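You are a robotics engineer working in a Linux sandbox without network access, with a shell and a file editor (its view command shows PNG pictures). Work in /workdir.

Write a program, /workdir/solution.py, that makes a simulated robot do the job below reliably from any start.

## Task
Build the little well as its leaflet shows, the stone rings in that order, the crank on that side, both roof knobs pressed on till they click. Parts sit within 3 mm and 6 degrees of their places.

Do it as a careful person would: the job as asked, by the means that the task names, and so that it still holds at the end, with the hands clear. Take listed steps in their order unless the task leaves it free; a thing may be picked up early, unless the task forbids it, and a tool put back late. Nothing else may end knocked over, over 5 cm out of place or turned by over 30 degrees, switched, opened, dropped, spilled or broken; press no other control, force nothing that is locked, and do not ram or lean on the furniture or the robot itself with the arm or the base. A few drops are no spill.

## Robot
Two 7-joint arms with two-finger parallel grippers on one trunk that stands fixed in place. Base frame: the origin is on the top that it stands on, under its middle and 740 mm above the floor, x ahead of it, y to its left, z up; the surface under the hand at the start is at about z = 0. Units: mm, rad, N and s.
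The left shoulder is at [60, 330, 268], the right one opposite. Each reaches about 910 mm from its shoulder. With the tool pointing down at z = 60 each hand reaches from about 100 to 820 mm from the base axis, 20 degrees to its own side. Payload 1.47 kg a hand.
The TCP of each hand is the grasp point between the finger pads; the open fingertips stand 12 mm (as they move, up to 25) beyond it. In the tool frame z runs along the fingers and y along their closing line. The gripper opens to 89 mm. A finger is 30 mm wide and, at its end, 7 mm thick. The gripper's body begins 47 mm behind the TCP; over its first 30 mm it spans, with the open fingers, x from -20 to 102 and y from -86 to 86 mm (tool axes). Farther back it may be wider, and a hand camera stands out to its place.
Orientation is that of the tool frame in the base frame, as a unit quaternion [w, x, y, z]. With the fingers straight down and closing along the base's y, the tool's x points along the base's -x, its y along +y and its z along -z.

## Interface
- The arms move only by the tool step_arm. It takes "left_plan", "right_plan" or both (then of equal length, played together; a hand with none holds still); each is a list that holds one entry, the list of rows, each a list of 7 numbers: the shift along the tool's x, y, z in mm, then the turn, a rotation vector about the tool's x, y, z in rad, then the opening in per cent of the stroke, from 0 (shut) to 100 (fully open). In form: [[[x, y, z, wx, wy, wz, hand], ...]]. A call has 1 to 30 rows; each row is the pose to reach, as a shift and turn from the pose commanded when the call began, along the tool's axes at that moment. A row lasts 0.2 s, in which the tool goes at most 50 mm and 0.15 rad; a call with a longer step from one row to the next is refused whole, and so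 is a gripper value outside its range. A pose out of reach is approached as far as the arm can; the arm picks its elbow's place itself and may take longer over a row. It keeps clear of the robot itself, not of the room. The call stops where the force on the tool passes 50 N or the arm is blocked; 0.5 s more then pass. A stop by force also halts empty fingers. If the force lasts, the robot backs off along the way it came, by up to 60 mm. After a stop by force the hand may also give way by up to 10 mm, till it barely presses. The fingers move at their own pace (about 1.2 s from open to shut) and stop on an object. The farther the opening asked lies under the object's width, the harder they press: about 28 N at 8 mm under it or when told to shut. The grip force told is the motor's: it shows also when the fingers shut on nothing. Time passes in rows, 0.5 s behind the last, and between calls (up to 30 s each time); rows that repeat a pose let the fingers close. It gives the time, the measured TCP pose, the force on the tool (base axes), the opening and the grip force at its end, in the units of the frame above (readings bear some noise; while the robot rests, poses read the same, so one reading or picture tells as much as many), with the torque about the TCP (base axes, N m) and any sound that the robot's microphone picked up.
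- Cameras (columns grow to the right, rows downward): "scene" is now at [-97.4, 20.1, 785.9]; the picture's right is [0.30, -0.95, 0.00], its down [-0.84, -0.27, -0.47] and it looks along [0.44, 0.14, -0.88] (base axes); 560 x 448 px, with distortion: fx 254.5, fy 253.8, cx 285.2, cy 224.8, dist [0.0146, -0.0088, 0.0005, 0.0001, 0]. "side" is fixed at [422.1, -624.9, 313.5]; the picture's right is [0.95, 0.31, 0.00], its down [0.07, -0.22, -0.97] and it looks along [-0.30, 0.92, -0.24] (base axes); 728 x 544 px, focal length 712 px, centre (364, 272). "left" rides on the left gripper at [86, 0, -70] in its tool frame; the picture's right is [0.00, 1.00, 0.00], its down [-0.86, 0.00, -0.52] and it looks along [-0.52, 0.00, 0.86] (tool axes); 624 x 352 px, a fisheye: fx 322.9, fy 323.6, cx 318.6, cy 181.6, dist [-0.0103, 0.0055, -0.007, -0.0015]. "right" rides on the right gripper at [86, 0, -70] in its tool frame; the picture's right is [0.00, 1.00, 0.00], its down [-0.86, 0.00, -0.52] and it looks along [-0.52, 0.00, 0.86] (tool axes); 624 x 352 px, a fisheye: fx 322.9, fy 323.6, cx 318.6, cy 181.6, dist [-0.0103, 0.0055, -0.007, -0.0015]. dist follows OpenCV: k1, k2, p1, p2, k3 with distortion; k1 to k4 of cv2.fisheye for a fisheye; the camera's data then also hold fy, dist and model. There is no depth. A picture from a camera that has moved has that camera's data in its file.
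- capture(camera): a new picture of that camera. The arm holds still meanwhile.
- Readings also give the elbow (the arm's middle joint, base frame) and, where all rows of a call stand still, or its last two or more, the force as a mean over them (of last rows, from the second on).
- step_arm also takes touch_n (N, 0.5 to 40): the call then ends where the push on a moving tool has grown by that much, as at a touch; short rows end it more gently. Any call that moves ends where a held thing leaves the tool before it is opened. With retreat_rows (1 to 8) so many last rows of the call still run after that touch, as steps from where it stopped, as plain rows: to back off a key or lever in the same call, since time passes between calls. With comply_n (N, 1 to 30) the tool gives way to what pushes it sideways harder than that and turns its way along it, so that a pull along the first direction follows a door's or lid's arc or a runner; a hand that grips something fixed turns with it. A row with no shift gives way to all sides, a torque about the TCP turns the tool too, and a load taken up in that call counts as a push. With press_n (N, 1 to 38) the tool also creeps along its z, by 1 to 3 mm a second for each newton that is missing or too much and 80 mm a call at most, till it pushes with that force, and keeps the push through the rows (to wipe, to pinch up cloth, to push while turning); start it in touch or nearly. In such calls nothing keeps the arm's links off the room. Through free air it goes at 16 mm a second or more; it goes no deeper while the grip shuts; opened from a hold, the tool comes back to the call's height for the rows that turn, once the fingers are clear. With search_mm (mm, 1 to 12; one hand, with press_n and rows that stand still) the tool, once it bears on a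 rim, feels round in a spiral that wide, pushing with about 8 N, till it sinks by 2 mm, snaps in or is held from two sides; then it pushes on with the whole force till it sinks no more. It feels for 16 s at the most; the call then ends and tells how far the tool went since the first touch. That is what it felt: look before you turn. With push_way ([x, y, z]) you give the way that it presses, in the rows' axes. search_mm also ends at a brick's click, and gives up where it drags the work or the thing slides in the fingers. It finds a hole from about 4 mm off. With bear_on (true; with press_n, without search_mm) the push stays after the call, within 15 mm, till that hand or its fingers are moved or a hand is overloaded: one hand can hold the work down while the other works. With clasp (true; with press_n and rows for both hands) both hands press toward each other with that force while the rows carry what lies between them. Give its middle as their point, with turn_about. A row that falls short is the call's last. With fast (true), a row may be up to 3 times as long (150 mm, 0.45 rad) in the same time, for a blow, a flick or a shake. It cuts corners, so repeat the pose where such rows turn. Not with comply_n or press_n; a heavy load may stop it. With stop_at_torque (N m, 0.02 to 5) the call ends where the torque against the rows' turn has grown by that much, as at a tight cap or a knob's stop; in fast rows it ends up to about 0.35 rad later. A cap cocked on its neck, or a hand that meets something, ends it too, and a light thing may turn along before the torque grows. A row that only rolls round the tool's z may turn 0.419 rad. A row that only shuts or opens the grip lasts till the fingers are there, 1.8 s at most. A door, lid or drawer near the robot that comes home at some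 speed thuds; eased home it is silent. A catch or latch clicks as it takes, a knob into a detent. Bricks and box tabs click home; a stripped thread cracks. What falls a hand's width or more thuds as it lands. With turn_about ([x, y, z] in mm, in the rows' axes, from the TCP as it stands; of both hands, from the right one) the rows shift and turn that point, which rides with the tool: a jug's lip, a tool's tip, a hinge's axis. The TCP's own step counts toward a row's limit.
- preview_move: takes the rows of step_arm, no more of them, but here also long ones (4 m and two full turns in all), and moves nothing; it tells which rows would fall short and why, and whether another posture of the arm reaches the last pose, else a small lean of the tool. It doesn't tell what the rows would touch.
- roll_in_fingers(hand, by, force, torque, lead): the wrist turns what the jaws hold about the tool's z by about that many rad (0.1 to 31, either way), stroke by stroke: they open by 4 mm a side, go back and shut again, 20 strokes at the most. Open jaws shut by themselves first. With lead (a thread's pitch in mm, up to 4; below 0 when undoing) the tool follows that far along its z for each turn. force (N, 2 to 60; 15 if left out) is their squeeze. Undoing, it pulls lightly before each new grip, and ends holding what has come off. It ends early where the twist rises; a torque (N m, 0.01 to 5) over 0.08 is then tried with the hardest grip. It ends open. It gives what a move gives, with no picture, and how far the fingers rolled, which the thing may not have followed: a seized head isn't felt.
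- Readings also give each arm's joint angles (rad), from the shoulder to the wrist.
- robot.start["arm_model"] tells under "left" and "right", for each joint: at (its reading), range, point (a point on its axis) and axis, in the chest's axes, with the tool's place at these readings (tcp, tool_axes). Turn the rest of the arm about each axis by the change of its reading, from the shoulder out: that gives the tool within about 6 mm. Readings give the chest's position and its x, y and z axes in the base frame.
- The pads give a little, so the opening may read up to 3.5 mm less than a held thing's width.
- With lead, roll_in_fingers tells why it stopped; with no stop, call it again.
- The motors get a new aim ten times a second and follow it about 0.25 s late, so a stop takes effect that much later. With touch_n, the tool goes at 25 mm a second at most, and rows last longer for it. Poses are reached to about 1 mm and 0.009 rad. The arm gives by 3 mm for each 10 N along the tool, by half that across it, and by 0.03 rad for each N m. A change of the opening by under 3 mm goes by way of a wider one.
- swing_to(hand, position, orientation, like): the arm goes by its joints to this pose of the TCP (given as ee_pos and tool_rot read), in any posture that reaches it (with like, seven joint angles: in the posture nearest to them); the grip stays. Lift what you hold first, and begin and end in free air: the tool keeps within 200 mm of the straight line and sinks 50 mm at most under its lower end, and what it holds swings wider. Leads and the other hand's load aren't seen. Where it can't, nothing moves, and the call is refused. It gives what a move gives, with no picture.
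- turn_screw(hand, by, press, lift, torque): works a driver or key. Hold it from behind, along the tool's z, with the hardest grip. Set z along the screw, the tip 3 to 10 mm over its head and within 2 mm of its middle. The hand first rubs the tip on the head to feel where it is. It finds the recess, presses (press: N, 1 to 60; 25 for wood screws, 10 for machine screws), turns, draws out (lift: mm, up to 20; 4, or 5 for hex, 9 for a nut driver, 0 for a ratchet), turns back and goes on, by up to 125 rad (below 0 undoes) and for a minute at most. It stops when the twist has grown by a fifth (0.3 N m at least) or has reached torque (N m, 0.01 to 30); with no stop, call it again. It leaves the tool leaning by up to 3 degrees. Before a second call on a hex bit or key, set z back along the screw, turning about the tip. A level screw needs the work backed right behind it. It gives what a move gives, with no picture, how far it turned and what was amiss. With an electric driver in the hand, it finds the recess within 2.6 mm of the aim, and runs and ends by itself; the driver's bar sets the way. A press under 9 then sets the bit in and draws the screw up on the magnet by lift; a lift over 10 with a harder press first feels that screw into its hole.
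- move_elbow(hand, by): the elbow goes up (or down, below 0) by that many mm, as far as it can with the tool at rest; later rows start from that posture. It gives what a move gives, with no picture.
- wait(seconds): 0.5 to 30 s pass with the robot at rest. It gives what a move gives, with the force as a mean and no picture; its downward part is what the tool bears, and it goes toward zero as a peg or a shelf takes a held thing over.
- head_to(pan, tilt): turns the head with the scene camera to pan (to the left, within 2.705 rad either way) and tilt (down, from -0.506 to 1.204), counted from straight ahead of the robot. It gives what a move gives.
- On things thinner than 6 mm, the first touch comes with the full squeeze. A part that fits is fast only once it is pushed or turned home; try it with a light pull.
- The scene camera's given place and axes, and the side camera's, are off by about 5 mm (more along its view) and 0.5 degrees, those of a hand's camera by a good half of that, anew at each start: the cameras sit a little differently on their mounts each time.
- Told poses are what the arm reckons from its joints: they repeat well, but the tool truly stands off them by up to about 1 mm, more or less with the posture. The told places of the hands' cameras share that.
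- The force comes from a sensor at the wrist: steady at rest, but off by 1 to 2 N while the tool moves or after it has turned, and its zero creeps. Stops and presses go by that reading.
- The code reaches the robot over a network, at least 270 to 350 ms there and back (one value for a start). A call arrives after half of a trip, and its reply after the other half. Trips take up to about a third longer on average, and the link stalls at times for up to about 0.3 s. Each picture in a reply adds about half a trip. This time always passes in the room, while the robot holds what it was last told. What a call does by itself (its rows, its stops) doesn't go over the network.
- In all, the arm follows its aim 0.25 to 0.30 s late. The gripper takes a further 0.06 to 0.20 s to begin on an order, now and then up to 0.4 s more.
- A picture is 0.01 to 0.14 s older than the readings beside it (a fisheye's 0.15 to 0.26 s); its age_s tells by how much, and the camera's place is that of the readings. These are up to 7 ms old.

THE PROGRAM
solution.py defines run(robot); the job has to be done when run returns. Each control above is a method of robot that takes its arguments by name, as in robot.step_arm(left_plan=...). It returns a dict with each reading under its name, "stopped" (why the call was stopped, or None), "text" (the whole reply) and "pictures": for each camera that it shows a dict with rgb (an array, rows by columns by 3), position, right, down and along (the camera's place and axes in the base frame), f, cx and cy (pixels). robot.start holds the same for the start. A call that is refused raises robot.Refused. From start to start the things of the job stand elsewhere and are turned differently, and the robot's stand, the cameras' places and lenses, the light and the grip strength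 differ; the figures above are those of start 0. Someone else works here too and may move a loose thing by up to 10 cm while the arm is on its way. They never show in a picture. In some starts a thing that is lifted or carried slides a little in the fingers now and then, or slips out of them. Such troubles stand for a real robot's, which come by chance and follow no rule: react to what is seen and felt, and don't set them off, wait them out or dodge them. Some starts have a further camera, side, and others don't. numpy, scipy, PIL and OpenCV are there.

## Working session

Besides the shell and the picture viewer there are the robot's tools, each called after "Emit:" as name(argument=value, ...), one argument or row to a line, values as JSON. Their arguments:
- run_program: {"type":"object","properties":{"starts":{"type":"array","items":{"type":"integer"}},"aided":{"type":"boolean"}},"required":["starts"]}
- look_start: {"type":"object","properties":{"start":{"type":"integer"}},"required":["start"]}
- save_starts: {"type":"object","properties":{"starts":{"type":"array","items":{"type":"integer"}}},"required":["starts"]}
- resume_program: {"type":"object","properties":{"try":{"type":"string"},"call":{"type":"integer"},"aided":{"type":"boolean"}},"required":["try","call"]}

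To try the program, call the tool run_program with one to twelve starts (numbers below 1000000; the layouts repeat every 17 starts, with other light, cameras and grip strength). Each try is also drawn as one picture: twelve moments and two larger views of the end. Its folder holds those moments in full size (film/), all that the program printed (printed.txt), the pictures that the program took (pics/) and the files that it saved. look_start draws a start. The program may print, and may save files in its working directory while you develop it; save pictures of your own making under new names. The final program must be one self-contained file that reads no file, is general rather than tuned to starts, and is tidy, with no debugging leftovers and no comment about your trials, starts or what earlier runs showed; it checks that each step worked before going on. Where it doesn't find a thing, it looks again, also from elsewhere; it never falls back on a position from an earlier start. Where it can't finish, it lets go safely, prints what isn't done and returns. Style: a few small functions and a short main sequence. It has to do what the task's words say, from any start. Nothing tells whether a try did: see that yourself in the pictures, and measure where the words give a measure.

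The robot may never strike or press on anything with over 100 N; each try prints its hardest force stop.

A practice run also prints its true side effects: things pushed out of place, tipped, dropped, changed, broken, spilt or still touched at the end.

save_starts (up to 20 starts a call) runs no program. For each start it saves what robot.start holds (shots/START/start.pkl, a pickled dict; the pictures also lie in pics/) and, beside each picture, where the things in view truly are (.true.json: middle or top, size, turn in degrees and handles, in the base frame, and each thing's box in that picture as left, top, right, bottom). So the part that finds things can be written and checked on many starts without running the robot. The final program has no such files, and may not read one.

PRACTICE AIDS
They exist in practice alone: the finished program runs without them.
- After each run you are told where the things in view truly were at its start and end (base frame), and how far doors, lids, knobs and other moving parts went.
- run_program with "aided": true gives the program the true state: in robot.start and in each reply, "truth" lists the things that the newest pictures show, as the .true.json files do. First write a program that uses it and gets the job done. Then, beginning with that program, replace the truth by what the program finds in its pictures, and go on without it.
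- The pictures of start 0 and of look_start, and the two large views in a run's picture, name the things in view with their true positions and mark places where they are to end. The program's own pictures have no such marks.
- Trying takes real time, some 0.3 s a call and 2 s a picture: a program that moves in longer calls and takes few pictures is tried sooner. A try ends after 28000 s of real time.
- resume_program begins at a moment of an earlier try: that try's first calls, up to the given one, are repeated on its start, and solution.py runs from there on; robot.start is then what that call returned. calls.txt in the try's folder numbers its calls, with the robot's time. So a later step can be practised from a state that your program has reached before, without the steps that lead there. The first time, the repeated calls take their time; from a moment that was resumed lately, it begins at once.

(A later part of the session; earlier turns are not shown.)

```bash
cd /workdir; cat src/40_arm.py; cat src/10_geometry.py; cat src/55_leaflet.py; cat src/00_head.py
```

```text
# ---------------------------------------------------------------- an arm

class Trouble(Exception):
    """A step didn't work out; it may be tried anew."""


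class Refusal(Trouble):
    """The robot wouldn't make a move."""


class NoWay(Trouble):
    """There is no clear way to a place."""


class Missing(Trouble):
    """A thing isn't to be found anywhere."""


def wrap(angle):
    return (angle + np.pi) % (2 * np.pi) - np.pi


class Arm:
    """Kinematics, clear paths and the moves of one arm. The room gives the solids to keep clear of."""

    def __init__(self, robot, name, room):
        self.robot, self.name, self.room = robot, name, room
        self.reply = robot.start
        self.grip, self.aim = self.opening, self.pose
        self.mount_error = np.eye(4)
        self.carry(None, None)
        self.clicks = 0  # how many knobs have been heard to click on and not to pop off since
        model = robot.start["arm_model"][name]
        chest = shift(*robot.start["chest position"])
        chest[:3, :3] = np.transpose(robot.start["chest axes"])
        # Near the end of a rolling joint's range the arm would swing its elbow about by itself.
        self.limits = np.array(model["range"]) + np.outer([0.13, 0, 0.13, 0, 0.13, 0, 0.13], (1, -1))
        self.axes, self.pivots = unit(model["axis"] @ chest[:3, :3].T), moved(chest, model["point"])
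        tool = shift(*model["tcp"])
        tool[:3, :3] = np.transpose(model["tool_axes"])
        upright = self.links(-np.array(model["at"]))
        self.flange = upright[7] @ chest @ tool
        self.axes = np.array([link[:3, :3] @ axis for link, axis in zip(upright, self.axes)])
        self.pivots = np.array([moved(link, pivot) for link, pivot in zip(upright, self.pivots)])
        self.foot = self.pivots[0] * (1, 1, 0)
        outward = np.array([1, np.sign(self.foot[1]), 1])
        self.spheres = np.array([(link, *(self.foot + outward * point), radius)
                                 for link, a, b, radius in LINKS for point in np.linspace(a, b, 3)])
        self.column = [rod(64, (0, 10), shift(*self.foot)), rod(50, (0, 200), shift(*self.foot)),
                       box((-105, 0), (-35, 35), (0, 70), shift(*self.foot))]
        self.mount = inv(self.pose) @ camera_pose(robot.start["pictures"][name])

    def reading(self, key):
        return np.array(self.reply[f"{self.name}_{key}"], float)

    @property
    def pose(self):
        pose = shift(*self.reading("ee_pos"))
        pose[:3, :3] = Rotation.from_quat(np.roll(self.reading("tool_rot"), -1)).as_matrix()
        return pose

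    @property
    def joints(self):
        return self.reading("joint angles")

    @property
    def opening(self):
        return float(self.reading("gripper_width"))

    @property
    def hand(self):
        """The gripper and its load as spheres in the tool's frame."""
        return np.vstack([hand_spheres(self.grip), self.load])

    def carry(self, part, held):
        """Notes which part the fingers hold, and its pose in the tool's frame."""
        self.part, self.held, self.load = part, held, np.zeros((0, 4))
        if part:
            points = np.unique(np.rint(outline(placed(held, part.kind.shape), spot(self.mount), 16)[0] / 3), axis=0) * 3
            self.load, part.pose = np.column_stack([points, np.full(len(points), 2)]), None

    def over(self, tools, rise):
        """The poses raised by so much. Close to its column the arm can rise only if it goes outward too."""
        outward, poses = (tools[..., :3, 3] - self.foot) * (1, 1, 0), np.array(tools)
        far = norm(outward, axis=-1, keepdims=True)
        poses[..., :3, 3] += np.maximum(np.clip(115 - far, 0, rise), (122 - far) * rise / 70) * unit(outward) + (0, 0, rise)
        return poses

    def climb(self, tool, start, end, stride):
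        """Up to 30 poses over that of the tool, from one rise (left out) to another."""
        return [self.over(tool, rise) for rise in np.linspace(start, end, min(int(abs(end - start) / stride), 29) + 2)[1:]]

    def leftmost(self):
        """The greatest y that the arm takes up."""
        return max((self.body(self.joints)[:, 1] + self.spheres[:, 4]).max(),
                   (moved(self.pose, self.hand[:, :3])[:, 1] + self.hand[:, 3]).max())

    def links(self, joints):
        """How each link has moved at these joint angles (of any number of postures)."""
        turns = Rotation.from_rotvec((joints[..., None] * self.axes).reshape(-1, 3)).as_matrix()
        steps = np.tile(np.eye(4), (*joints.shape, 1, 1))
        steps[..., :3, :3] = turns.reshape(*joints.shape, 3, 3)
        steps[..., :3, 3] = self.pivots - (steps[..., :3, :3] @ self.pivots[..., None])[..., 0]
        links = [np.broadcast_to(np.eye(4), (*joints.shape[:-1], 4, 4))]
        for k in range(7):
            links.append(links[-1] @ steps[..., k, :, :])
        return np.stack(links, -3)

    def tools(self, joints):
        return self.links(joints)[..., 7, :, :] @ self.flange

    def rates(self, joints):
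        """The tool's pose in each posture, and how it shifts (in units of 300 mm) and turns with each joint."""
        links = self.links(joints)
        tools = links[:, 7] @ self.flange
        axes = (links[:, :7, :3, :3] @ self.axes[..., None])[..., 0]
        pivots = (links[:, :7, :3, :3] @ self.pivots[..., None])[..., 0] + links[:, :7, :3, 3]
        return tools, np.concatenate([np.cross(axes, tools[:, None, :3, 3] - pivots) / 300, axes], -1)

    def agility(self, joints):
        """Is near zero where joints line up; there a short move would swing the elbow far about."""
        rates = self.rates(joints)[1]
        return np.sqrt(abs(np.linalg.eigvalsh(rates.swapaxes(1, 2) @ rates)[:, 0]))

    def converge(self, joints, poses, rounds=14):
        """The nearest postures that reach the poses, and by how much they miss."""
        for _ in range(rounds):
            tools, rates = self.rates(joints)
            turns = Rotation.from_matrix(poses[:, :3, :3] @ tools[:, :3, :3].swapaxes(1, 2)).as_rotvec()
            miss = np.concatenate([(poses - tools)[:, :3, 3] / 300, turns], -1)
            step = (rates @ np.linalg.solve(rates.swapaxes(1, 2) @ rates + 1e-3 * np.eye(6), miss[..., None]))[..., 0]
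            joints = joints + step / np.maximum(1, 2 * np.abs(step).max(1, keepdims=True))
        return joints, 300 * norm(miss, axis=1)

    def body(self, joints):
        """The middles of the links' spheres."""
        links = self.links(joints)[..., self.spheres[:, 0].astype(int), :, :]
        return (links[..., :3, :3] @ self.spheres[:, 1:4, None])[..., 0] + links[..., :3, 3]

    def solids(self, links):
        """The column and these links, as they stand."""
        return self.column + [ball(radius, middle) for middle, (link, *_, radius) in zip(self.body(self.joints), self.spheres)
                              if link in links]

    def wrist_room(self, joints, solids):
        wrist = self.spheres[:, 0] > 4
        return (distance(solids, self.body(joints)[:, wrist]) - self.spheres[wrist, 4]).min(1)

    def link_room(self, joints):
        """How far the arm keeps from the room and, with the hand, from itself."""
        link, radius, body = self.spheres[:, 0], self.spheres[:, 4], self.body(joints)
        room = (distance(self.room.fixed(), body[:, link > 1]) - radius[link > 1]).min(1)
        wrist = self.wrist_room(joints, self.room.tall())
        hand = hand_spheres(self.grip)
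        hand, tools = hand[hand[:, 3] > 10], self.tools(joints)
        guard = self.hand_room(tools, GUARD, [rod(52, (0, 300), shift(*self.foot))])
        outer = np.concatenate([body[:, link > 4], hand[:, :3] @ tools[:, :3, :3].swapaxes(1, 2) + tools[:, None, :3, 3]], 1)
        sizes = np.r_[radius[link > 4], hand[:, 3]]
        apart = norm(outer[:, :, None] - body[:, None, link < 4], axis=-1) - sizes[:, None] - radius[link < 4]
        return np.min([room, wrist, guard, apart.min((1, 2)), (distance(self.column, outer) - sizes).min(1)], 0)

    @staticmethod
    def hand_room(tools, spheres, solids):
        """How far spheres that ride on the tool keep from the solids at each of its poses."""
        points = spheres[:, :3] @ tools[:, :3, :3].swapaxes(1, 2) + tools[:, None, :3, 3]
        return (distance(solids, points) - spheres[:, 3]).min(1)

    def spare(self, joints):
        return np.minimum(joints - self.limits[:, 0], self.limits[:, 1] - joints)

    def postures(self, poses):
        """A good posture for each pose, and its cost: infinite where there is none."""
        poses, swivels = np.array(poses), np.array([-2, -1.4, -0.9, -0.5, -0.2, 0, 0.2, 0.5, 0.9, 1.4, 2])
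        wrists = poses[:, :3, 3] - 200 * poses[:, :3, 2] - self.foot
        reach = np.clip(norm(wrists[:, :2], axis=1) / 700, 0.3, 0.9)[:, None]
        seeds = np.zeros((len(poses), len(swivels), 7))
        seeds[..., 0], seeds[..., 2] = np.arctan2(wrists[:, 1], wrists[:, 0])[:, None] - swivels, swivels
        seeds[..., 1], seeds[..., 3], seeds[..., 5] = 2.2 * reach - 1.4, 3.6 - 2.4 * reach, 1.2
        seeds[..., ::2] *= self.axes[::2, 2]
        seeds, goals = seeds.reshape(-1, 7), np.repeat(poses, len(swivels), 0)
        twisted = self.tools(seeds)[:, :3, :3].swapaxes(1, 2) @ goals[:, :3, :3]
        seeds[:, 6] = self.axes[6, 2] * np.arctan2(twisted[:, 1, 0] - twisted[:, 0, 1], twisted[:, 0, 0] + twisted[:, 1, 1])
        joints, miss = self.converge(seeds, goals)
        joints[:, ::2] = wrap(joints[:, ::2])
        spare, room, agility = self.spare(joints), self.link_room(joints), self.agility(joints)
        cost = (np.abs(joints - self.joints) @ [2, 2, 2, 2, 1, 1, 0.6] + 2 * joints[:, 4] ** 2 + joints[:, 2] ** 2
                + 150 * (np.maximum(0.35 - spare, 0) ** 2).sum(1) + (np.maximum(55 - room, 0) / 9) ** 2
                + 1000 * np.maximum(0.25 - agility, 0) ** 2)
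        cost[(miss > 1) | (spare.min(1) < 0.04) | (room < 12) | (agility < 0.1) | (joints[:, 3] < 0.55)] = np.inf
        best = np.arange(len(poses)) * len(swivels) + cost.reshape(len(poses), -1).argmin(1)
        return joints[best], cost[best]

    def follow(self, joints, poses, margin=10):
        """Whether the arm can go from each of the postures along its column of poses."""
        can = True
        for row in np.reshape(poses, (-1, len(joints), 4, 4)):
            joints, miss = self.converge(joints, row, 4)
            can &= (miss < 2) & (self.spare(joints).min(1) > 0.01) & (self.link_room(joints) > margin) & (self.agility(joints) > 0.08)
        return can

    def swing_is_clear(self, a, b):
        """Whether the joints can go straight from a to b; an end that is tight itself allows as much."""
        joints = np.linspace(a, b, int(np.abs(b - a).max() / 0.03) + 3)
        tools, solids = self.tools(joints), self.room.solids()
        rooms = {24: self.link_room(joints), 14: self.hand_room(tools, self.hand, solids + self.column)}
        ramp = np.minimum(np.arange(len(joints)), 12)
        return all((room >= np.minimum(np.minimum(room[0] + ramp, room[-1] + ramp[::-1]) - 1.5, margin)).all()
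                   for margin, room in rooms.items())

    def route(self, goal):
        """Postures that lead to the goal posture without touching anything, or None."""
        start, ends = self.joints, self.tools(np.array([self.joints, goal]))
        if self.swing_is_clear(start, goal):
            return [goal]
        between = self.tools((start + goal) / 2)
        rises = (25, 60, 110, 170, 240)
        offers = [shift(dx, dy, dz) @ pose for dz in rises for pose in (*ends, between)
                  for dx, dy in ((0, 0), (60, -50), (-40, -70))]
        offers += [shift(*(self.foot + (300, dy, dz))) @ turn(z=yaw) @ DOWN
                   for dy in (-150, 0) for dz in (260, 380) for yaw in (90, 180, 270)]
        joints, cost = self.postures(offers)
        joints = joints[np.isfinite(cost)]
        solids = self.room.solids() + self.column
        joints = joints[self.hand_room(self.tools(joints), self.hand, solids) > 12]
        nodes = [start, *joints, goal]
        places = self.tools(np.array(nodes))[:, :3, 3]
        lengths = norm(np.array(nodes)[:, None] - nodes, axis=-1) + norm(places[:, None] - places, axis=-1) / 150 + 0.5
        clear, last = set(), len(nodes) - 1
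        for _ in range(400):
            onward, chain = dijkstra(lengths, indices=last, return_predecessors=True)[1], [0]
            if onward[0] < 0:
                break
            while chain[-1] != last:
                chain.append(onward[chain[-1]])
            legs = list(zip(chain, chain[1:]))
            for a, b in legs[-1:] + legs[:-1]:
                if (a, b) not in clear and not self.swing_is_clear(nodes[a], nodes[b]):
                    lengths[a, b] = lengths[b, a] = np.inf
                    break
                clear.add((a, b))
            else:
                return [nodes[k] for k in chain[1:]]
        return None

    def call(self, control, aim, **arguments):
        """Runs a control that leads to the aim, and returns why it was stopped, if it was."""
        try:
            self.reply = getattr(self.robot, control)(**arguments)
        except self.robot.Refused as refusal:
            raise Refusal(f"the robot refused a move: {refusal}") from None
        miss = untwist(inv(aim) @ self.pose)
        self.aim = aim if norm(miss[:3]) < 1.5 and norm(miss[3:]) < 1 and not self.reply["stopped"] else self.pose
        for sound in re.findall(r"snap|click|pop", " ".join(re.findall(r"heard:.*", self.reply["text"]))):
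            self.clicks += -1 if sound == "pop" else 1
        if self.part and (self.opening < self.part.kind.pinch.width - 6 or "left the tool" in str(self.reply["stopped"])):
            name = self.part.name
            self.carry(None, None)
            raise Trouble(f"the {name} slipped out of the fingers")
        return self.reply["stopped"]

    def swing(self, start, goal):
        """Goes by the joints. Close to its own column the arm refuses that, so such stretches are gone in rows.

        With the wrist over the shoulder the arm keeps to the asked posture only in short swings."""
        pose, middle, span = self.tools(goal), (start + goal) / 2, np.abs(goal - start)
        if span[:6].max() > 0.2 and norm((moved(self.links(goal)[5], self.pivots[5]) - self.foot)[:2]) < 130:
            self.swing(start, middle)
            return self.swing(middle, goal)
        quaternion = np.roll(Rotation.from_matrix(pose[:3, :3]).as_quat(), 1)
        try:
            stop = self.call("swing_to", pose, hand=self.name, position=spot(pose).tolist(),
                             orientation=quaternion.tolist(), like=goal.tolist())
        except Refusal as refusal:
            log('refused', str(refusal), goal, spot(pose), self.link_room(np.array([start, goal])))
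            if span.max() > 0.25:
                self.swing(start, middle)
                return self.swing(middle, goal)
            stop = self.step(self.tools(np.linspace(start, goal, 9)[1:]))
            log('rows', self.joints - goal)
        if np.abs(self.joints - goal).max() > 0.15 + 0.2 * (abs(goal[1]) < 0.15): log('DEVIATION', goal, 'change', goal - start, 'dev', self.joints - goal)
        if stop or np.abs(self.joints - goal).max() > 0.8:
            raise Trouble(f"a swing went astray: {stop}")

    def travel(self, poses, costs=0, then=None):
        """Swings to the best of the poses that can be reached and returns its index, or None if there is none.

        then gives for each pose one that the tool must be able to go on to in a straight line."""
        poses = np.array(poses)
        costs, ends = costs + np.zeros(len(poses)), poses if then is None else then
        clear = np.flatnonzero(self.hand_room(poses, self.hand, self.room.solids() + self.column) > 3)
        offers = []
        for these in ([poses] if then is None else [poses, then]) if len(clear) else ():
            joints, cost = self.postures(these[clear])
            offers += zip(cost + costs[clear] + 3 * (these is then), clear, self.converge(joints, poses[clear])[0])
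        offers = sorted((offer for offer in offers if offer[0] < np.inf), key=lambda offer: offer[0])
        usable = ((k, joints) for _, k, joints in offers if self.follow(joints[None], [poses[k], *straight(poses[k], ends[k], 20)]))
        for k, joints in itertools.islice(usable, 4):
            route = self.route(joints)
            if route:
                for start, goal in zip([self.joints, *route], route):
                    self.swing(start, goal)
                return k
        return None

    def step(self, poses, **options):
        sixes = [untwist(inv(self.aim) @ pose) for pose in poses]
        rows = [[*six[:3].tolist(), *np.radians(six[3:]).tolist(), 100 * min(self.grip / FULLY_OPEN, 1)] for six in sixes]
        stop = self.call("step_arm", poses[-1], **{f"{self.name}_plan": [rows]}, **options)
        if not stop and "press_n" not in options and norm(spot(self.pose) - spot(poses[-1])) > 5:
            raise Refusal("a move fell short")
        return stop

    def trace(self, poses):
        stop = self.step(poses)
        if stop:
            raise Trouble(f"a move was stopped: {stop}")

    def move(self, pose, stride=25):
        """Goes straight to a near pose."""
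        self.trace(straight(self.aim, pose, stride))

    def feel(self, pose, stride, force):
        """Goes straight to a near pose unless it meets this force; tells whether it did."""
        return bool(self.step(straight(self.aim, pose, stride), touch_n=force))

    def can_move(self, pose):
        """Whether the straight way to a near pose is clear."""
        poses = straight(self.aim, pose, 15)
        return (self.hand_room(np.array(poses), self.hand, self.room.solids() + self.column).min() > 5
                and self.follow(self.joints[None], poses, 22)[0])

        self.grip = opening
        return self.step([self.aim])

    def look(self):
        return View(self.robot.capture(camera=self.name)["pictures"][self.name], self)

    def view_poses(self, target, ways, distances):
        """Tool poses whose camera looks at the target along one of the ways, in any roll."""
        poses = []
        for way, far, roll in itertools.product(ways, distances, range(0, 360, 30)):
            camera = shift(*(target - far * way))
            camera[:3, :3] = Rotation.align_vectors([way], [[0, 0, 1]])[0].as_matrix()
            poses.append(camera @ turn(z=roll) @ inv(self.mount))
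        return np.array(poses)


def straight(a, b, stride):
    """Up to 30 poses from a (left out) to b, about a stride and at most 7 degrees apart."""
    six = untwist(inv(a) @ b)
    count = min(int(max(norm(six[:3]) / stride, norm(six[3:]) / 7)) + 1, 30)
    return [a @ twist(six * k / count) for k in range(1, count + 1)]
# ---------------------------------------------------------------- poses and solids

def shift(x=0.0, y=0.0, z=0.0):
    pose = np.eye(4)
    pose[:3, 3] = x, y, z
    return pose


def turn(x=0.0, y=0.0, z=0.0):
    """The pose turned by a rotation vector in degrees."""
    pose = np.eye(4)
    pose[:3, :3] = cv2.Rodrigues(np.radians([x, y, z], dtype=float))[0]
    return pose


def twist(six):
    return shift(*six[:3]) @ turn(*six[3:])


def untwist(pose):
    return np.r_[pose[:3, 3], Rotation.from_matrix(pose[:3, :3]).as_rotvec(degrees=True)]


def spins(period):
    return np.array([turn(z=yaw) for yaw in range(0, 360, period or 15)])


def moved(pose, points):
    return np.asarray(points, float) @ pose[:3, :3].T + pose[:3, 3]


def spot(pose):
    return pose[..., :3, 3]


def heading(pose):
    return np.degrees(np.arctan2(pose[1, 0], pose[0, 0]))


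def tilt(pose):
    return np.degrees(np.arccos(np.clip(pose[..., 2, 2], -1, 1)))


def is_upright(pose):
    return tilt(pose) < 45


def unit(vectors):
    return vectors / (norm(vectors, axis=-1, keepdims=True) + 1e-9)


def grid(*axes):
    return np.stack(np.meshgrid(*axes, indexing="ij"), -1)


def dots(x, y, z):
    return grid(x, y, z).reshape(-1, 3).astype(float)


Solid = namedtuple("Solid", "kind pose half")  # a flat one is only an outline, as of a hole


def box(x, y, z, pose=np.eye(4)):
    """A block given by its ranges along x, y and z."""
    ends = np.array([x, y, z], float)
    return Solid("box", pose @ shift(*ends.mean(1)), np.ptp(ends, axis=1) / 2)


def rod(radius, z, pose=np.eye(4)):
    return Solid("rod", pose @ shift(z=np.mean(z)), np.array([radius, radius, np.ptp(z) / 2]))


def ball(radius, middle):
    return Solid("ball", shift(*middle), np.full(3, float(radius)))


def square(half, z, pose=np.eye(4)):
    return box((-half, half), (-half, half), z, pose)


def placed(pose, solids):
    return [solid._replace(pose=pose @ solid.pose) for solid in solids]


def local(solid, points):
    return (points - solid.pose[:3, 3]) @ solid.pose[:3, :3]


def distance(solids, points):
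    """How far each point is from the nearest solid; below zero inside."""
    nearest = np.full(points.shape[:-1], 1e4)
    for solid in solids:
        p = np.abs(local(solid, points))
        if solid.kind == "ball":
            over = norm(p, axis=-1, keepdims=True) - solid.half[0]
        elif solid.kind == "rod":
            over = np.stack([norm(p[..., :2], axis=-1), p[..., 2]], -1) - solid.half[1:]
        else:
            over = p - solid.half
        nearest = np.minimum(nearest, norm(np.maximum(over, 0), axis=-1) + np.minimum(over.max(-1), 0))
    return nearest


def hidden(solids, points, eye, swell=-0.25):
    """Which points the solids hide from the eye."""
    result = np.zeros(len(points), bool)
    for solid in solids:
        if solid.half[2] == 0:
            continue
        p, half = local(solid, points), solid.half + swell
        d = local(solid, eye) - p + 1e-9
        ends = np.stack([(-half - p) / d, (half - p) / d])
        first, last = np.maximum(ends.min(0).max(1), 0), np.minimum(ends.max(0).min(1), 1)
        if solid.kind != "box":
            n = 2 if solid.kind == "rod" else 3
            a, b = (d[:, :n] ** 2).sum(1), (p * d)[:, :n].sum(1)
            root = np.sqrt(np.maximum(b * b - a * ((p[:, :n] ** 2).sum(1) - half[0] ** 2), 0))
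            first, last = np.maximum(first, (-b - root) / a), np.minimum(last, (-b + root) / a)
        result |= first < last
    return result


def curves(solid, eye, step):
    """The edges and contours of a solid as seen from the eye: runs of points in its own frame."""
    def line(a, b):
        return np.linspace(a, b, int(norm(np.subtract(a, b)) / step) + 3)

    def circle(middle, u, v):
        t = np.linspace(0, 2 * np.pi, int(2 * np.pi * norm(u) / step) + 9)[:, None]
        return middle + np.cos(t) * u + np.sin(t) * v

    r, _, h = solid.half
    if solid.kind == "ball":
        u = unit(np.cross(eye, [0.6, 0.8, 0.001]))
        return [circle(0, r * u, r * unit(np.cross(eye, u)))]
    levels = {h, -h}
    if solid.kind == "box":
        corners = list(itertools.product((r, -r), (solid.half[1], -solid.half[1]), levels))
        return [line(a, b) for a, b in itertools.combinations(corners, 2) if np.not_equal(a, b).sum() == 1]
    runs = [circle([0, 0, z], np.array([r, 0, 0]), np.array([0, r, 0])) for z in levels]
    if h and norm(eye[:2]) > r:
        for t in np.arctan2(eye[1], eye[0]) + np.array([1, -1]) * np.arccos(r / norm(eye[:2])):
            runs.append(line([r * np.cos(t), r * np.sin(t), -h], [r * np.cos(t), r * np.sin(t), h]))
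    return runs


def outline(solids, eye, step):
    """Points along all edges and contours, with the way each runs."""
    runs = [moved(solid.pose, run) for solid in solids for run in curves(solid, local(solid, eye), step)]
    return (np.concatenate([(run[1:] + run[:-1]) / 2 for run in runs]),
            unit(np.concatenate([run[1:] - run[:-1] for run in runs])))


def skin(solids, step):
    """Points spread over the solids' edges and round their sides."""
    return np.vstack([outline(solids, eye, step)[0] for eye in 1e4 * np.eye(3)[1:]])


def dropped(shape, pose, solids):
    """The pose in which a shape comes to rest straight below, on the table or on low solids."""
    points, middle = skin(placed(pose, shape), 6), spot(pose @ shape[0].pose)
    levels = np.arange(72)[:, None]
    ground = (levels * (distance(solids, points * (1, 1, 0) + levels[..., None] * (0, 0, 1)) < 1.2)).max(0)
    if not ground.any() and points[:, 2].min() > -1:
        return pose
    slopes = dots(*2 * [np.linspace(-0.7, 0.7, 71)], [0])
    rises = (ground - points[:, 2] - slopes @ (points - middle).T).max(1)
    best = np.argmin(rises + norm(slopes, axis=1))
    about_y, about_x, _ = np.degrees(np.arcsin(slopes[best]))
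    return shift(*middle + (0, 0, rises[best])) @ turn(about_x, -about_y) @ shift(*-middle) @ pose
# ---------------------------------------------------------------- reading the leaflet

# Patches of the sheet: the flanks of the rings in steps 2 and 3, in the order in which they go on,
# and the two ends of the well as drawn from above, where the crank may stand out.
RING_MARKS = [dots(u + np.r_[-10:-4.9:0.5, 5:10.1:0.5], v + np.r_[-4:3.1:0.5], [0])
              for u, v in ((-50, 222.5), (-50, 240), (50.5, 225), (50.5, 241))]
CRANK_MARKS = [dots(u + np.r_[-6:6.1:0.5], np.r_[43:53:0.5], [0]) for u in (170, 78)]

# Where a part belongs on the base, how far above that it meets what guides it, the sockets whose posts do that,
# and how far aside it may seem to sit: until the roof is on, the posts may lean with it.
Place = namedtuple("Place", "pose depth guides slack", defaults=[(), 3])


def inks(arm, room, marks):
    """Yields the tints in patches of the leaflet, against its paper, from one viewpoint after another."""
    leaflet = room.leaflet
    for far, aside, tilt in itertools.product((175, 215), (0, 15, -15), (0, 15)):
        sheet = leaflet.pose @ SHEET
        way = (sheet @ turn(-tilt, aside))[:3, 2] * -1
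        poses = arm.view_poses(moved(sheet, np.vstack(marks).mean(0)), [way], [far])
        for view in look_from(arm, poses, 30 * abs((poses @ arm.mount)[:, 2, 0])):
            leaflet.pose = fit(leaflet.kind.shape, leaflet.pose, [view, *room.views[:2]], (8, 8, 0, 0, 0, 2)).pose
            if view.sees(moved(leaflet.pose @ SHEET, np.vstack(marks))).all():
                around = [mark.mean(0) + dots(np.r_[-24:25:2], np.r_[-6:7:2], [0]) for mark in marks]
                tints, papers = ([view.tints(moved(leaflet.pose @ SHEET, mark)) for mark in some] for some in (marks, around))
                yield [tint - paper[paper[:, 0] > np.percentile(paper[:, 0], 80)].mean(0) for tint, paper in zip(tints, papers)]


def lead(values):
    """By how much the greatest value exceeds the next."""
    return np.diff(np.sort(values))[-1]


def read_rings(arm, room):
    """The rings from the bottom up: the reddest drawn is the red one, and the warmest other one the cream one."""
    for patches in inks(arm, room, RING_MARKS):
        tints = np.array([patch[patch[:, 0] < np.median(patch[:, 0])].mean(0) for patch in patches])
        red = tints[:, 1].argmax()
        warmth = np.where(np.arange(4) == red, -1, tints[:, 1] + tints[:, 2])
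        log('rings', tints[:, 1], warmth)
        if lead(tints[:, 1]) > 0.06 and lead(warmth) > 0.02:
            return [{red: "red ring", warmth.argmax(): "cream ring"}.get(k, "grey ring") for k in range(4)]
    raise Trouble("couldn't read the order of the rings")


def read_crank(arm, room):
    """The windlass's turn on the base: 0 with its crank on the right, 180 with it on the left."""
    for patches in inks(arm, room, CRANK_MARKS):
        wood = [np.percentile(patch[:, 1], 98) for patch in patches]
        log('crank', np.array(wood))
        if lead(wood) > 0.05:
            return 180 * np.argmax(wood)
    raise Trouble("couldn't read the side of the crank")


def read_steps(arm, room):
    rings, crank = read_rings(arm, room), read_crank(arm, room)
    return [*((name, Place(SHAFT @ shift(z=12 * k), 46 - 12 * k)) for k, name in enumerate(rings)),
            ("pail", Place(SEAT, 6)),
            *(("post", Place(socket, 18)) for socket in SOCKETS[::-1]),
            ("windlass", Place(shift(0, 8.3, 87.6) @ turn(z=crank), 9, (0, 1), 7)),
            ("beam", Place(shift(0, 20, 126), 45, (0, 1), 7)),
            ("roof", Place(ROOF, 35, (0, 1))),
            *(("knob", Place(SOCKETS[k] @ shift(z=150), 7, (k,), 3.5)) for k in (0, 1))]
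"""Builds the little well that its leaflet shows.

The hand camera is calibrated on the well's base, the leaflet is read, and each part is found by
fitting its shape to the edges in the pictures. A part is looked at again before it is gripped, in
the fingers and in its place. Lengths are in mm, angles in degrees (joints in rad), poses are 4 x 4.
"""
import itertools
import re
from collections import namedtuple
from contextlib import contextmanager

import cv2
import numpy as np
from numpy.linalg import inv, norm
from scipy.optimize import least_squares
from scipy.sparse.csgraph import dijkstra
from scipy.spatial.transform import Rotation
```

```bash
cd /workdir; cat dev/rec.py dev/a7.py dev/a8.py dev/ed.py; cat dev/log.py; ls runs | tail -50
```

```text
import sys; sys.path.insert(0,'/workdir/dev')
from data import *
def items(d):
    if os.path.exists(d+'/record.pkl'): return pickle.load(open(d+'/record.pkl','rb'))
    f=open(d+'/record.pks','rb'); out=[]
    while f.peek(1): out.append(pickle.load(f))
    return out
def record(run,only=None):
    d=glob.glob('/workdir/runs/%s*'%run)[0]; s=int(d.split('start')[-1])%17
    arm=Arm(FakeRobot(start(s)),'left',None); out=[]
    for tag,name,(pic,rd,me),extra in items(d):
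        if only and name not in only: continue
        a=Arm.__new__(Arm); a.__dict__.update(arm.__dict__); a.reply=rd; a.mount_error=me
        v=View(pic,a); v.tag,v.name,v.extra,v.pic=tag,name,extra,pic; out.append(v)
    return out
def zoom(v,centre,half=(80,60),sc=4,solids=(),screens=(),cols=((0,0,255),(0,255,0),(255,0,0))):
    im=bright(v.pic['rgb'][...,::-1].copy()) if hasattr(v,'pic') else bgr(v)
    im=cv2.resize(im,None,fx=sc,fy=sc,interpolation=cv2.INTER_CUBIC)
    for S_,c in zip(solids,cols): draw(im,v,S_,c,sc,screens)
    u,w=(v.project(np.array(centre,float))*sc).astype(int); hx,hy=half[0]*sc,half[1]*sc
    im=cv2.copyMakeBorder(im,hy*3,hy*3,hx*3,hx*3,cv2.BORDER_CONSTANT)
    return im[w+2*hy:w+4*hy,u+2*hx:u+4*hx][::-1,::-1].copy()
def tile(ims,cols=3,f='/workdir/dev/m.png'):
    h=max(i.shape[0] for i in ims); w=max(i.shape[1] for i in ims); rows=(len(ims)+cols-1)//cols
    out=np.zeros((rows*h,cols*w,3),np.uint8)
    for k,i in enumerate(ims): out[k//cols*h:k//cols*h+i.shape[0],k%cols*w:k%cols*w+i.shape[1]]=i
    cv2.imwrite(f,out)
def every(run):
    d=glob.glob('/workdir/runs/%s*'%run)[0]; s=int(d.split('start')[-1])%17
    room=Room(); arm=Arm(FakeRobot(start(s)),'left',room); out=[]; f=open(d+'/all.pks','rb')
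    while f.peek(1):
        pic,rd,me=pickle.load(f)
        a=Arm.__new__(Arm); a.__dict__.update(arm.__dict__); a.reply=rd; a.mount_error=me
        v=View(pic,a); v.pic=pic; v.truth=rd.get('truth'); out.append(v)
    return out
def state(run,k):
    d=glob.glob('/workdir/runs/%s*'%run)[0]; s=pickle.load(open(d+'/state%d.pkl'%k,'rb'))
    room=Room(); arm=Arm(FakeRobot(s['start']),'left',room)
    arm.mount_error, arm.aim, arm.grip = s['mount'], s['aim'], s['grip']
    room.wall, room.wall_strength, room.clutter, room.idle_arm = s['wall'], 9, s['clutter'], [Solid(*x) for x in s['idle']]
    room.base.pose, room.leaflet.pose, room.block.pose = s['poses']
    room.parts = [Thing(n, p) for n, p, *_ in s['parts']]
    room.base.riders, room.block.riders = ([t for t, x in zip(room.parts, s['parts']) if x[k]] for k in (2, 3))
    return arm,room,[(n, Place(*p)) for n, p in s['steps']]
class Lazy:
    """views of a run, made on demand"""
    def __init__(s,run):
        d=glob.glob('/workdir/runs/%s*'%run)[0]; n=int(d.split('start')[-1])%17
        s.arm=Arm(FakeRobot(start(n)),'left',Room()); s.f=open(d+'/all.pks','rb'); s.at=[]; s.rd=[]
        while s.f.peek(1):
            s.at.append(s.f.tell()); s.rd.append(pickle.load(s.f)[1])
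    def __len__(s): return len(s.at)
    def __getitem__(s,k):
        s.f.seek(s.at[k]); pic,rd,me=pickle.load(s.f)
        a=Arm.__new__(Arm); a.__dict__.update(s.arm.__dict__); a.reply=rd; a.mount_error=me
        v=View(pic,a); v.pic=pic; v.truth=rd.get('truth'); return v
def stream(d,only):
    s=int(d.split('start')[-1])%17; arm=Arm(FakeRobot(start(s)),'left',None); arm.robot=None; f=open(d+'/record.pks','rb')
    while f.peek(1):
        try: tag,name,(pic,rd,me),extra=pickle.load(f)
        except Exception: return
        if name in only:
            a=Arm.__new__(Arm); a.__dict__.update(arm.__dict__); a.reply=rd; a.mount_error=me
            v=View(pic,a); v.tag,v.name,v.extra,v.pic,v.truth=tag,name,extra,pic,rd.get('truth') or []; yield v
from rec import *
d=glob.glob('/workdir/runs/039_start189')[0]
arm,room,steps=state('039_start189',5)
for v in stream(d,['post']):
    if v.tag=='hover':
        for p in room.block.riders:
            sc=room.things([p]); a=settle(p.kind,p.pose,[v],sc)
            f=fit(p.kind.shape,p.pose,[v],(0.5,0.5,0,5,5,1),sc,p.pose@shift(z=9)); f0=fit(p.kind.shape,p.pose,[v],(1.5,1.5,0,0,0,1),sc)
            print(spot(p.pose),'settle %.2f upright %.2f tilted %.2f'%(a.score,f0.score,f.score),spot(f.pose@shift(z=107))-spot(p.pose),[(t['centre'],t['tilt']) for t in v.truth if t['name']=='well post'])
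L=Lazy('039_start189')
last=None
for k in range(len(L)):
    t=[(x['centre'],x['tilt']) for x in (L.rd[k].get('truth') or []) if x['name']=='well post' and x['centre'][0]<285 and x['centre'][1]>300]
    if t and t!=last: print(k,L.rd[k]['clock'],L.rd[k]['left_ee_pos'],t); last=t
ims=[]
for v in stream(glob.glob('/workdir/runs/039_start183')[0],['post']):
    if v.tag=='down':
        held,base=v.extra; foot=spot(v.tool@held)
        ims.append(zoom(v,spot(base@SOCKETS[1])+(0,0,20),(26,22),8,[placed(v.tool@held,KINDS['post'].shape[:1]),placed(base,KINDS['base'].shape[5:])]))
        print(foot-spot(base@SOCKETS[1]),tilt(v.tool@held),[(t['centre'],t['tilt']) for t in v.truth if t['name']=='well post'][:1],spot(base))
tile(ims[:9],3)
from rec import *
ims=[]
for run,picks in (('039_start183',(0,1,3,6)),('039_start192',(3,4,7,9)),('039_start197',(0,1,4,8)),('038_start176',(1,2,5,9))):
    vs=[v for v in stream(glob.glob('/workdir/runs/'+run)[0],['post']) if v.tag=='measure']
    for k in picks:
        v=vs[k]; held,base=v.extra; foot=spot(v.tool@held); print(run,k,foot-spot(base),len(vs))
        ims.append(zoom(v,foot+(6,0,0),(26,22),6,[placed(v.tool@held,KINDS['post'].shape[:1])]))
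tile(ims,4)
L=Lazy('039_start189'); arm,room,steps=state('039_start189',1)
post=room.block.riders[0] if spot(room.block.riders[0].pose)[0]<290 else room.block.riders[1]
for k in range(12,22):
    rd=L.rd[k]; t=[(x['centre'],x['tilt']) for x in (rd.get('truth') or []) if x['name']=='well post' and x['centre'][0]<285]
    a=L[k].arm; b=a.body(a.joints); dist=distance(post.solids,b)-a.spheres[:,4]; h=distance(post.solids,moved(a.pose,hand_spheres(a.opening)[:,:3]))-hand_spheres(a.opening)[:,3]
    print(k,rd['clock'],spot(a.pose),a.joints,t,'link',a.spheres[dist.argmin(),0],dist.min().round(),'hand',hand_spheres(a.opening)[h.argmin()],h.min().round())
def sub(f,a,b):
    f='/workdir/src/'+f if '/' not in f else f
    s=open(f).read(); assert s.count(a)==1,(f,a,s.count(a)); open(f,'w').write(s.replace(a,b))
def between(f,a,b,new):
    f='/workdir/src/'+f if '/' not in f else f
    s=open(f).read(); i=s.index(a); j=s.index(b,i) if b else len(s); open(f,'w').write(s[:i]+new+s[j:])
import pickle, time, base64
np.set_printoptions(precision=2, suppress=True, linewidth=250)
LOG = open('log.txt', 'w') if __name__ != 'solution' else None
RECORD = []
RECFILE = open('record.pks', 'wb') if LOG else None
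CALLS = [0]
STATE = None
def log(*a):
    print(*[('%.2f' % x if isinstance(x, float) else x) for x in a], file=LOG, flush=True)
_init = View.__init__
def _look(self):
    reply = self.robot.capture(camera=self.name); picture = reply['pictures'][self.name]; CALLS[0] += 1
    view = View(picture, self)
    view.raw = (picture, {k: x for k, x in self.reply.items() if k not in ('pictures', 'truth')} | {'truth': reply.get('truth')}, self.mount_error)
    try:
        truth = reply.get('truth') or []
        truth = truth['things'] if isinstance(truth, dict) else truth
        for t in truth if self.part else ():
            pose = self.pose @ self.held
            mine = moved(pose, {'post': (0, -6, 78.5), 'windlass': (11.7, 6, 6), 'beam': (0, 0, 5), 'roof': (0, 0, 18.5), 'knob': (0, 0, 9), 'pail': (0, 0, 16.5)}.get(self.part.name, (0, 0, 6)))
            if self.part.name.split()[-1] == t['name'].split()[-1] and norm(np.array(t['centre']) - mine) < 11.5:
                log('    truth-mine in tool', (np.array(t['centre']) - mine) @ self.pose[:3, :3], 'yaw', t['yaw'] - heading(pose) if self.part.kind.period else '', 'tilt', t['tilt'])
    except Exception as e:
        log('truth?', repr(e))
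    ALL.append(view.raw); pickle.dump(ALL.pop(), ALLFILE); ALLFILE.flush()
    return view
Arm.look = _look
EXAMFILE = open('exam.pks', 'wb') if LOG else None
ALL = []; ALLFILE = open('all.pks', 'wb') if LOG else None
def DEV(tag, arm, *a):
    if tag == 'step':
        room, steps = a; k = 12 - len(steps)
        NOW[:] = k, steps[0][0]
        log('== STEP', k, steps[0][0], 'clock', arm.reply['clock'], 'cpu', time.process_time(), 'call', CALLS[0])
        pickle.dump(dict(k=k, calls=CALLS[0], start={x: y for x, y in START[0].items() if x not in ('pictures', 'truth')} | {'pictures': {n: {x: y for x, y in p.items() if x != 'rgb'} for n, p in START[0]['pictures'].items()}},
                         mount=arm.mount_error, aim=arm.aim, grip=arm.grip, wall=room.wall, clutter=room.clutter, idle=[tuple(s) for s in room.idle_arm], steps=[(n, tuple(p)) for n, p in steps],
                         poses=[t.pose for t in (room.base, room.leaflet, room.block)], parts=[(t.name, t.pose, t in room.base.riders, t in room.block.riders) for t in room.parts]), open(f'state{k}.pkl', 'wb'))
        return
    if tag in ('lifted', 'brought'):
        if (NOW[0], tag) in DROPS and arm.part and arm.part.name == NOW[1]: _drop(arm, tag)
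        return
    if tag == 'examined':
        thing, views, found, fits = a
        log('examined', len(views), 'views', sorted([(round(f.score, 2), int(tilt(f.pose))) for f in fits], reverse=True)[:8])
        pickle.dump((tag, thing.name, [v.raw for v in views], (found.pose, thing.haunts, [tuple(s) for s in arm.room.things([thing])])), EXAMFILE); EXAMFILE.flush()
        return
    if tag == 'gripped':
        a = (a[0], arm.look(), a[0].pose)
    RECORD.append((tag, a[0].name, a[1].raw, a[2:]))
    pickle.dump(RECORD.pop(), RECFILE); RECFILE.flush()
START = []
_ainit = Arm.__init__
def _anew(self, robot, name, room):
    now = robot.start
    if STATE: robot.start = STATE['start']
    START.append(robot.start)
    _ainit(self, robot, name, room)
    robot.start = self.reply = now
Arm.__init__ = _anew
def RESUME(arm, room):
    if not STATE: return []
    s = STATE; CALLS[0] = s['calls']
    arm.mount_error, arm.aim, arm.grip = s['mount'], s['aim'], s['grip']
    room.wall, room.wall_strength, room.clutter, room.idle_arm = s['wall'], 9, s['clutter'], [Solid(*x) for x in s['idle']]
    room.base.pose, room.leaflet.pose, room.block.pose = s['poses']
    room.parts = [Thing(n, p) for n, p, *_ in s['parts']]
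    room.base.riders, room.block.riders = ([t for t, x in zip(room.parts, s['parts']) if x[k]] for k in (2, 3))
    if 'lost' in s:
        part = [t for t in room.loose if t.name == s['steps'][0][0]][s['lost']]
        if part in room.block.riders: room.block.riders.remove(part)
        part.haunts, part.pose, arm.aim, arm.grip = [part.pose, room.base.pose @ s['steps'][0][1][0]], None, arm.pose, 0
    arm.step([arm.aim])
    return [(n, Place(*p)) for n, p in s['steps']]
_call = Arm.call
def _logged(self, control, aim, **arguments):
    CALLS[0] += 1
    try:
        return _call(self, control, aim, **arguments)
    finally:
        for line in self.reply['text'].split('\n'):
            if any(w in line for w in ('leant', 'click', 'thud', 'sound', 'heard')): log('  TEXT', line[:200])
        stop = self.reply['stopped']
        if stop and 'changed by as much as was asked' not in stop: log('  STOP', control, stop[:160], 'opening', self.opening)
Arm.call = _logged
NOW, DROPS = [None, None], []
def _drop(arm, tag):
    DROPS.remove((NOW[0], tag)); log('INDUCED DROP', arm.part.name, tag, spot(arm.pose))
    part, held = arm.part, arm.held
    arm.carry(None, None); arm.set_grip(part.kind.pinch.width + 5); arm.carry(part, held); arm.set_grip(0)
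_swing = Arm.swing
def _swing_drop(self, start, goal):
    if (NOW[0], 'mid') in DROPS and self.part and self.part.name == NOW[1]:
        DROPS.remove((NOW[0], 'mid')); u = np.random.default_rng(NOW[0] + CALLS[0]).uniform(0.1, 0.7)
        mid = start + (goal - start) * u
        _swing(self, start, mid); log('INDUCED DROP', self.part.name, 'mid', spot(self.pose))
        far = norm(spot(self.tools(goal)) - spot(self.tools(mid))); n = int(max(far / 30, np.abs(goal - mid).max() / 0.06)) + 2
        poses = self.tools(np.linspace(mid, goal, n + 1)[1:6]); part, held = self.part, self.held
        self.carry(None, None); self.grip = part.kind.pinch.width + 5
        try: self.step(poses)
        except Trouble as e: log('drop?', e)
        _swing(self, self.joints, goal); self.carry(part, held); self.set_grip(0)
    _swing(self, start, goal)
Arm.swing = _swing_drop
_find = find
def find(arm, room, thing, around):
    _find(arm, room, thing, around)
    if thing.haunts:
        for t in (room.views[-1].raw[1].get('truth') or []):
            if t['name'].split()[-1] == thing.name.split()[-1]: log('    truth', t['name'], np.array(t['centre']), t['yaw'], t['tilt'])
030_start103
030_start119
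030_start151
031_start151
032_start103
033_start103
034_start103
034_start69
034_start86
035_start103
035_start52
035_start69
035_start86
036_start153
036_start154
036_start155
036_start157
036_start158
036_start160
036_start164
036_start165
036_start166
036_start167
036_start168
036_start169
037_start1
038_start170
038_start171
038_start172
038_start173
038_start174
038_start175
038_start176
038_start177
038_start178
038_start179
038_start180
038_start181
039_start183
039_start184
039_start185
039_start186
039_start188
039_start189
039_start192
039_start194
039_start196
039_start197
039_start203
039_start206
```

```bash
cd /workdir; export OMP_NUM_THREADS=1 OPENBLAS_NUM_THREADS=1; cat resume.sh; cat build.sh; awk '{t=$2+0} NR>1' runs/039_start189/calls.txt | grep -nE " 15[0-9]\.| 16[0-6]\." | cut -c1-260 | head -30; grep -n "STEP\|insert\|set down\|hunch\|above\|examined\|find post" runs/039_start183/log.txt | cut -c1-200 | sed -n 1,80p
```

```text
#!/bin/bash
# ./resume.sh RUN STEP [CALL] : builds solution.py to go on from that step; prints the call number. With CALL: the step's part is lost at that call
cd /workdir; python3 - "$@" <<'P'
import glob,sys,base64,pickle
f=glob.glob('runs/%s*/state%s.pkl'%tuple(sys.argv[1:3]))[0]; s=pickle.load(open(f,'rb'))
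if len(sys.argv)>3: s['calls']=int(sys.argv[3]); s['lost']=int(sys.argv[4]) if len(sys.argv)>4 else 0
open('dev/state.py','w').write('STATE = pickle.loads(base64.b64decode(%r))\n'%base64.b64encode(pickle.dumps(s)))
c=s['calls']; print(f,'call',c, [l for l in open(f.rsplit('/',1)[0]+'/calls.txt') if l.startswith('%d '%c)])
P
./build.sh dev/log.py dev/state.py
#!/bin/bash
cd /workdir; python3 - "$@" <<'P'
import glob,sys
parts=[open(f).read().strip('\n') for f in sorted(glob.glob('src/*.py'))]+[open(f).read() for f in sys.argv[1:]]
open('solution.py','w').write('\n\n\n'.join(parts)+'\n')
P
python3 -c "import solution"
51:52 151.7 s step_arm
52:53 155.7 s step_arm
53:54 156.1 s capture
54:55 158.6 s step_arm
55:56 159.0 s capture
56:57 161.1 s step_arm
57:58 163.3 s swing_to
58:59 164.9 s swing_to
59:60 165.3 s capture
15:== STEP 0 grey ring clock 85.30 cpu 46.34 call 23
25:insert [0. 0.] short -0.58 of 46 foot [ 0.35 -0.11]
28:== STEP 1 cream ring clock 136.80 cpu 56.67 call 47
37:insert [0. 0.] short 0.68 of 34 foot [-0.15 -0.06]
40:== STEP 2 grey ring clock 180.90 cpu 64.34 call 71
48:set down post [246.6  -41.53   0.  ] tilt 0.00 16.50
57:insert [0. 0.] short 0.77 of 22 foot [1.54 0.53]
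60:== STEP 3 red ring clock 263.90 cpu 77.82 call 115
69:insert [0. 0.] short -0.03 of 10 foot [ 0.51 -0.36]
72:== STEP 4 pail clock 307.20 cpu 86.30 call 140
81:insert [0. 0.] short -0.50 of 6 foot [ 0.74 -0.16]
84:== STEP 5 post clock 351.00 cpu 91.14 call 165
93:insert [0. 0.] short 18.57 of 18 foot [-0.24  0.05]
97:insert [0. 0.] short 18.55 of 18 foot [0.29 0.3 ]
101:insert [0.9 0. ] short 18.65 of 18 foot [ 0.26 -0.23]
105:insert [-0.9  0. ] short 18.56 of 18 foot [-0.01 -0.15]
109:insert [0.  0.9] short 18.37 of 18 foot [ 0.29 -0.17]
113:insert [ 0.  -0.9] short 18.96 of 18 foot [-0.6   0.98]
117:insert [1.8 0. ] short 17.71 of 18 foot [ 0.67 -0.94]
121:insert [-1.8  0. ] short 17.60 of 18 foot [-0.53  0.89]
125:insert [0.9 0.9] short 18.00 of 18 foot [ 0.58 -0.94]
129:insert [-0.9 -0.9] short 17.81 of 18 foot [-0.39  0.38]
133:insert [ 0.9 -0.9] short 17.72 of 18 foot [0.22 0.18]
137:insert [-0.9  0.9] short 17.52 of 18 foot [-0.46  0.01]
144:set down post [345.93 -41.2    0.  ] tilt 0.00 13.12
148:hunch post 0 0.30 [356.64 -46.38   6.   -80.49 -47.81  47.81]
149:above 0.26 [320.78 -25.84   6.   -81.03 -46.48  46.48]
150:examined 4 views [(np.float64(0.12), 90), (np.float64(0.1), 90), (np.float64(0.1), 90), (np.float64(0.07), 0), (np.float64(0.07), 0)]
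151:find post [True] 0 0.12 [226.88  20.25   6.   -55.47  87.39 -87.39]
152:hunch post 1 0.16 [309.36 -21.11   0.     0.     0.   160.59]
153:above 0.26 [347.54 -42.56   6.   -81.59 -45.03  45.03]
154:examined 4 views [(np.float64(0.17), 90), (np.float64(0.17), 90), (np.float64(0.17), 90), (np.float64(0.03), 0), (np.float64(0.03), 0)]
155:find post [True] 1 0.17 [259.51  11.64   6.   -51.48  91.67 -91.67]
156:hunch post 2 0.27 [347.42 -42.53   6.   -82.44 -42.76  42.76]
157:above 0.27 [349.25 -43.44   6.   -81.49 -45.3   45.3 ]
158:examined 4 views [(np.float64(0.16), 90), (np.float64(0.16), 90), (np.float64(0.15), 90), (np.float64(0.02), 0), (np.float64(0.02), 0)]
159:find post [True] 2 0.16 [354.43 -46.42   6.   -81.41 -45.5   45.5 ]
160:hunch post 3 0.23 [306.06 292.8    0.     0.     0.    22.19]
161:above 0.26 [309.44 319.91   3.37  17.27   6.09 134.55]
162:examined 4 views [(np.float64(0.07), 16), (np.float64(0.05), 37), (np.float64(0.04), 53), (np.float64(0.04), 33), (np.float64(0.03), 115)]
163:find post [True] 3 0.07 [307.79 328.34   2.99  22.01   3.49 143.17]
164:hunch post 4 0.22 [334.28 -38.18   6.   -82.61 -42.28  42.28]
165:above 0.27 [326.04 -29.13   6.   -81.71 -44.72  44.72]
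166:examined 4 views [(np.float64(0.12), 90), (np.float64(0.1), 90), (np.float64(0.1), 90), (np.float64(0.04), 0), (np.float64(0.04), 0)]
167:find post [True] 4 0.12 [225.25  28.68   6.   -53.4   89.66 -89.66]
168:hunch post 5 0.30 [251.11  -6.34   6.   -58.16  84.3  -84.3 ]
169:above 0.19 [301.   -15.13   6.   -81.93 -44.14  44.14]
170:examined 4 views [(np.float64(0.1), 90), (np.float64(0.06), 90), (np.float64(0.06), 90), (np.float64(0.03), 0), (np.float64(0.03), 0)]
171:find post [True] 5 0.10 [200.13  41.1    6.   -53.51  89.54 -89.54]
172:find post [True] 6 0.12 [274.36 291.99   0.     0.     0.   -87.74]
173:hunch post 7 0.22 [326.09 -38.54   6.   -76.1  -57.4   57.4 ]
174:above 0.18 [298.14 150.8   23.97   5.28 -55.07 147.16]
175:examined 4 views [(np.float64(0.04), 64), (np.float64(0.04), 45), (np.float64(0.02), 49), (np.float64(0.01), 107), (np.float64(0.0), 37)]
176:find post [True] 7 0.04 [299.81 161.82  28.05   1.33 -62.18 145.71]
177:find post [True] 0 0.07 [283.21 273.39  13.02   1.96  -2.28  -9.09]
178:hunch post 1 0.30 [333.4  -32.94   6.   -80.55 -47.66  47.66]
179:above 0.28 [348.35 -42.33   6.   -81.52 -45.22  45.22]
180:examined 4 views [(np.float64(0.16), 90), (np.float64(0.16), 90), (np.float64(0.13), 90), (np.float64(0.02), 0), (np.float64(0.01), 0)]
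181:find post [True] 1 0.16 [354.47 -46.15   6.   -81.45 -45.38  45.38]
182:hunch post 2 0.23 [358.26 -49.58   6.   -82.43 -42.78  42.78]
183:above 0.28 [354.17 -46.62   6.   -81.52 -45.21  45.21]
184:examined 4 views [(np.float64(0.18), 90), (np.float64(0.18), 90), (np.float64(0.18), 90), (np.float64(0.03), 0), (np.float64(0.02), 0)]
185:find post [True] 2 0.18 [354.5  -46.62   6.   -81.47 -45.35  45.35]
186:hunch post 3 0.29 [304.14 -18.92   6.   -79.94 -49.13  49.13]
187:above 0.25 [312.92 -20.34   6.   -81.86 -44.33  44.33]
188:examined 4 views [(np.float64(0.1), 90), (np.float64(0.06), 90), (np.float64(0.06), 90), (np.float64(0.04), 0), (np.float64(0.02), 0)]
189:find post [True] 3 0.10 [219.61  31.96   6.   -53.08  89.99 -89.99]
190:hunch post 4 0.23 [272.26 273.45  13.24  -0.14   1.27 -20.09]
191:above 0.13 [ 278.88  293.06    0.     -0.     -0.   -169.41]
192:find post [True] 4 0.13 [ 278.88  293.06    0.     -0.     -0.   -169.41]
193:hunch post 5 0.12 [ 550.57  259.32  103.04 -109.85   77.28  -38.38]
194:above 0.05 [576.9  242.9   70.69  -0.2   -1.42 -68.08]
195:find post [True] 5 0.05 [576.9  242.9   70.69  -0.2   -1.42 -68.08]
196:find post [True] 6 0.09 [241.74  36.44   0.     0.     0.   -82.42]
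197:find post [True] 7 0.09 [333.65 343.39   0.     0.     0.   -65.36]
198:hunch post 0 0.38 [374.01 -49.88   6.   -77.54 -54.46  54.46]
199:above 0.28 [ 274.36    1.3     0.     -0.     -0.   -120.98]
200:examined 2 views [(np.float64(0.18), 0), (np.float64(0.06), 90), (np.float64(0.04), 90), (np.float64(0.04), 0), (np.float64(0.02), 0)]
201:find post [True] 0 0.18 [ 268.68    5.01    0.     -0.     -0.   -126.53]
202:hunch post 1 0.28 [359.91 -49.2    6.   -80.23 -48.44  48.44]
```

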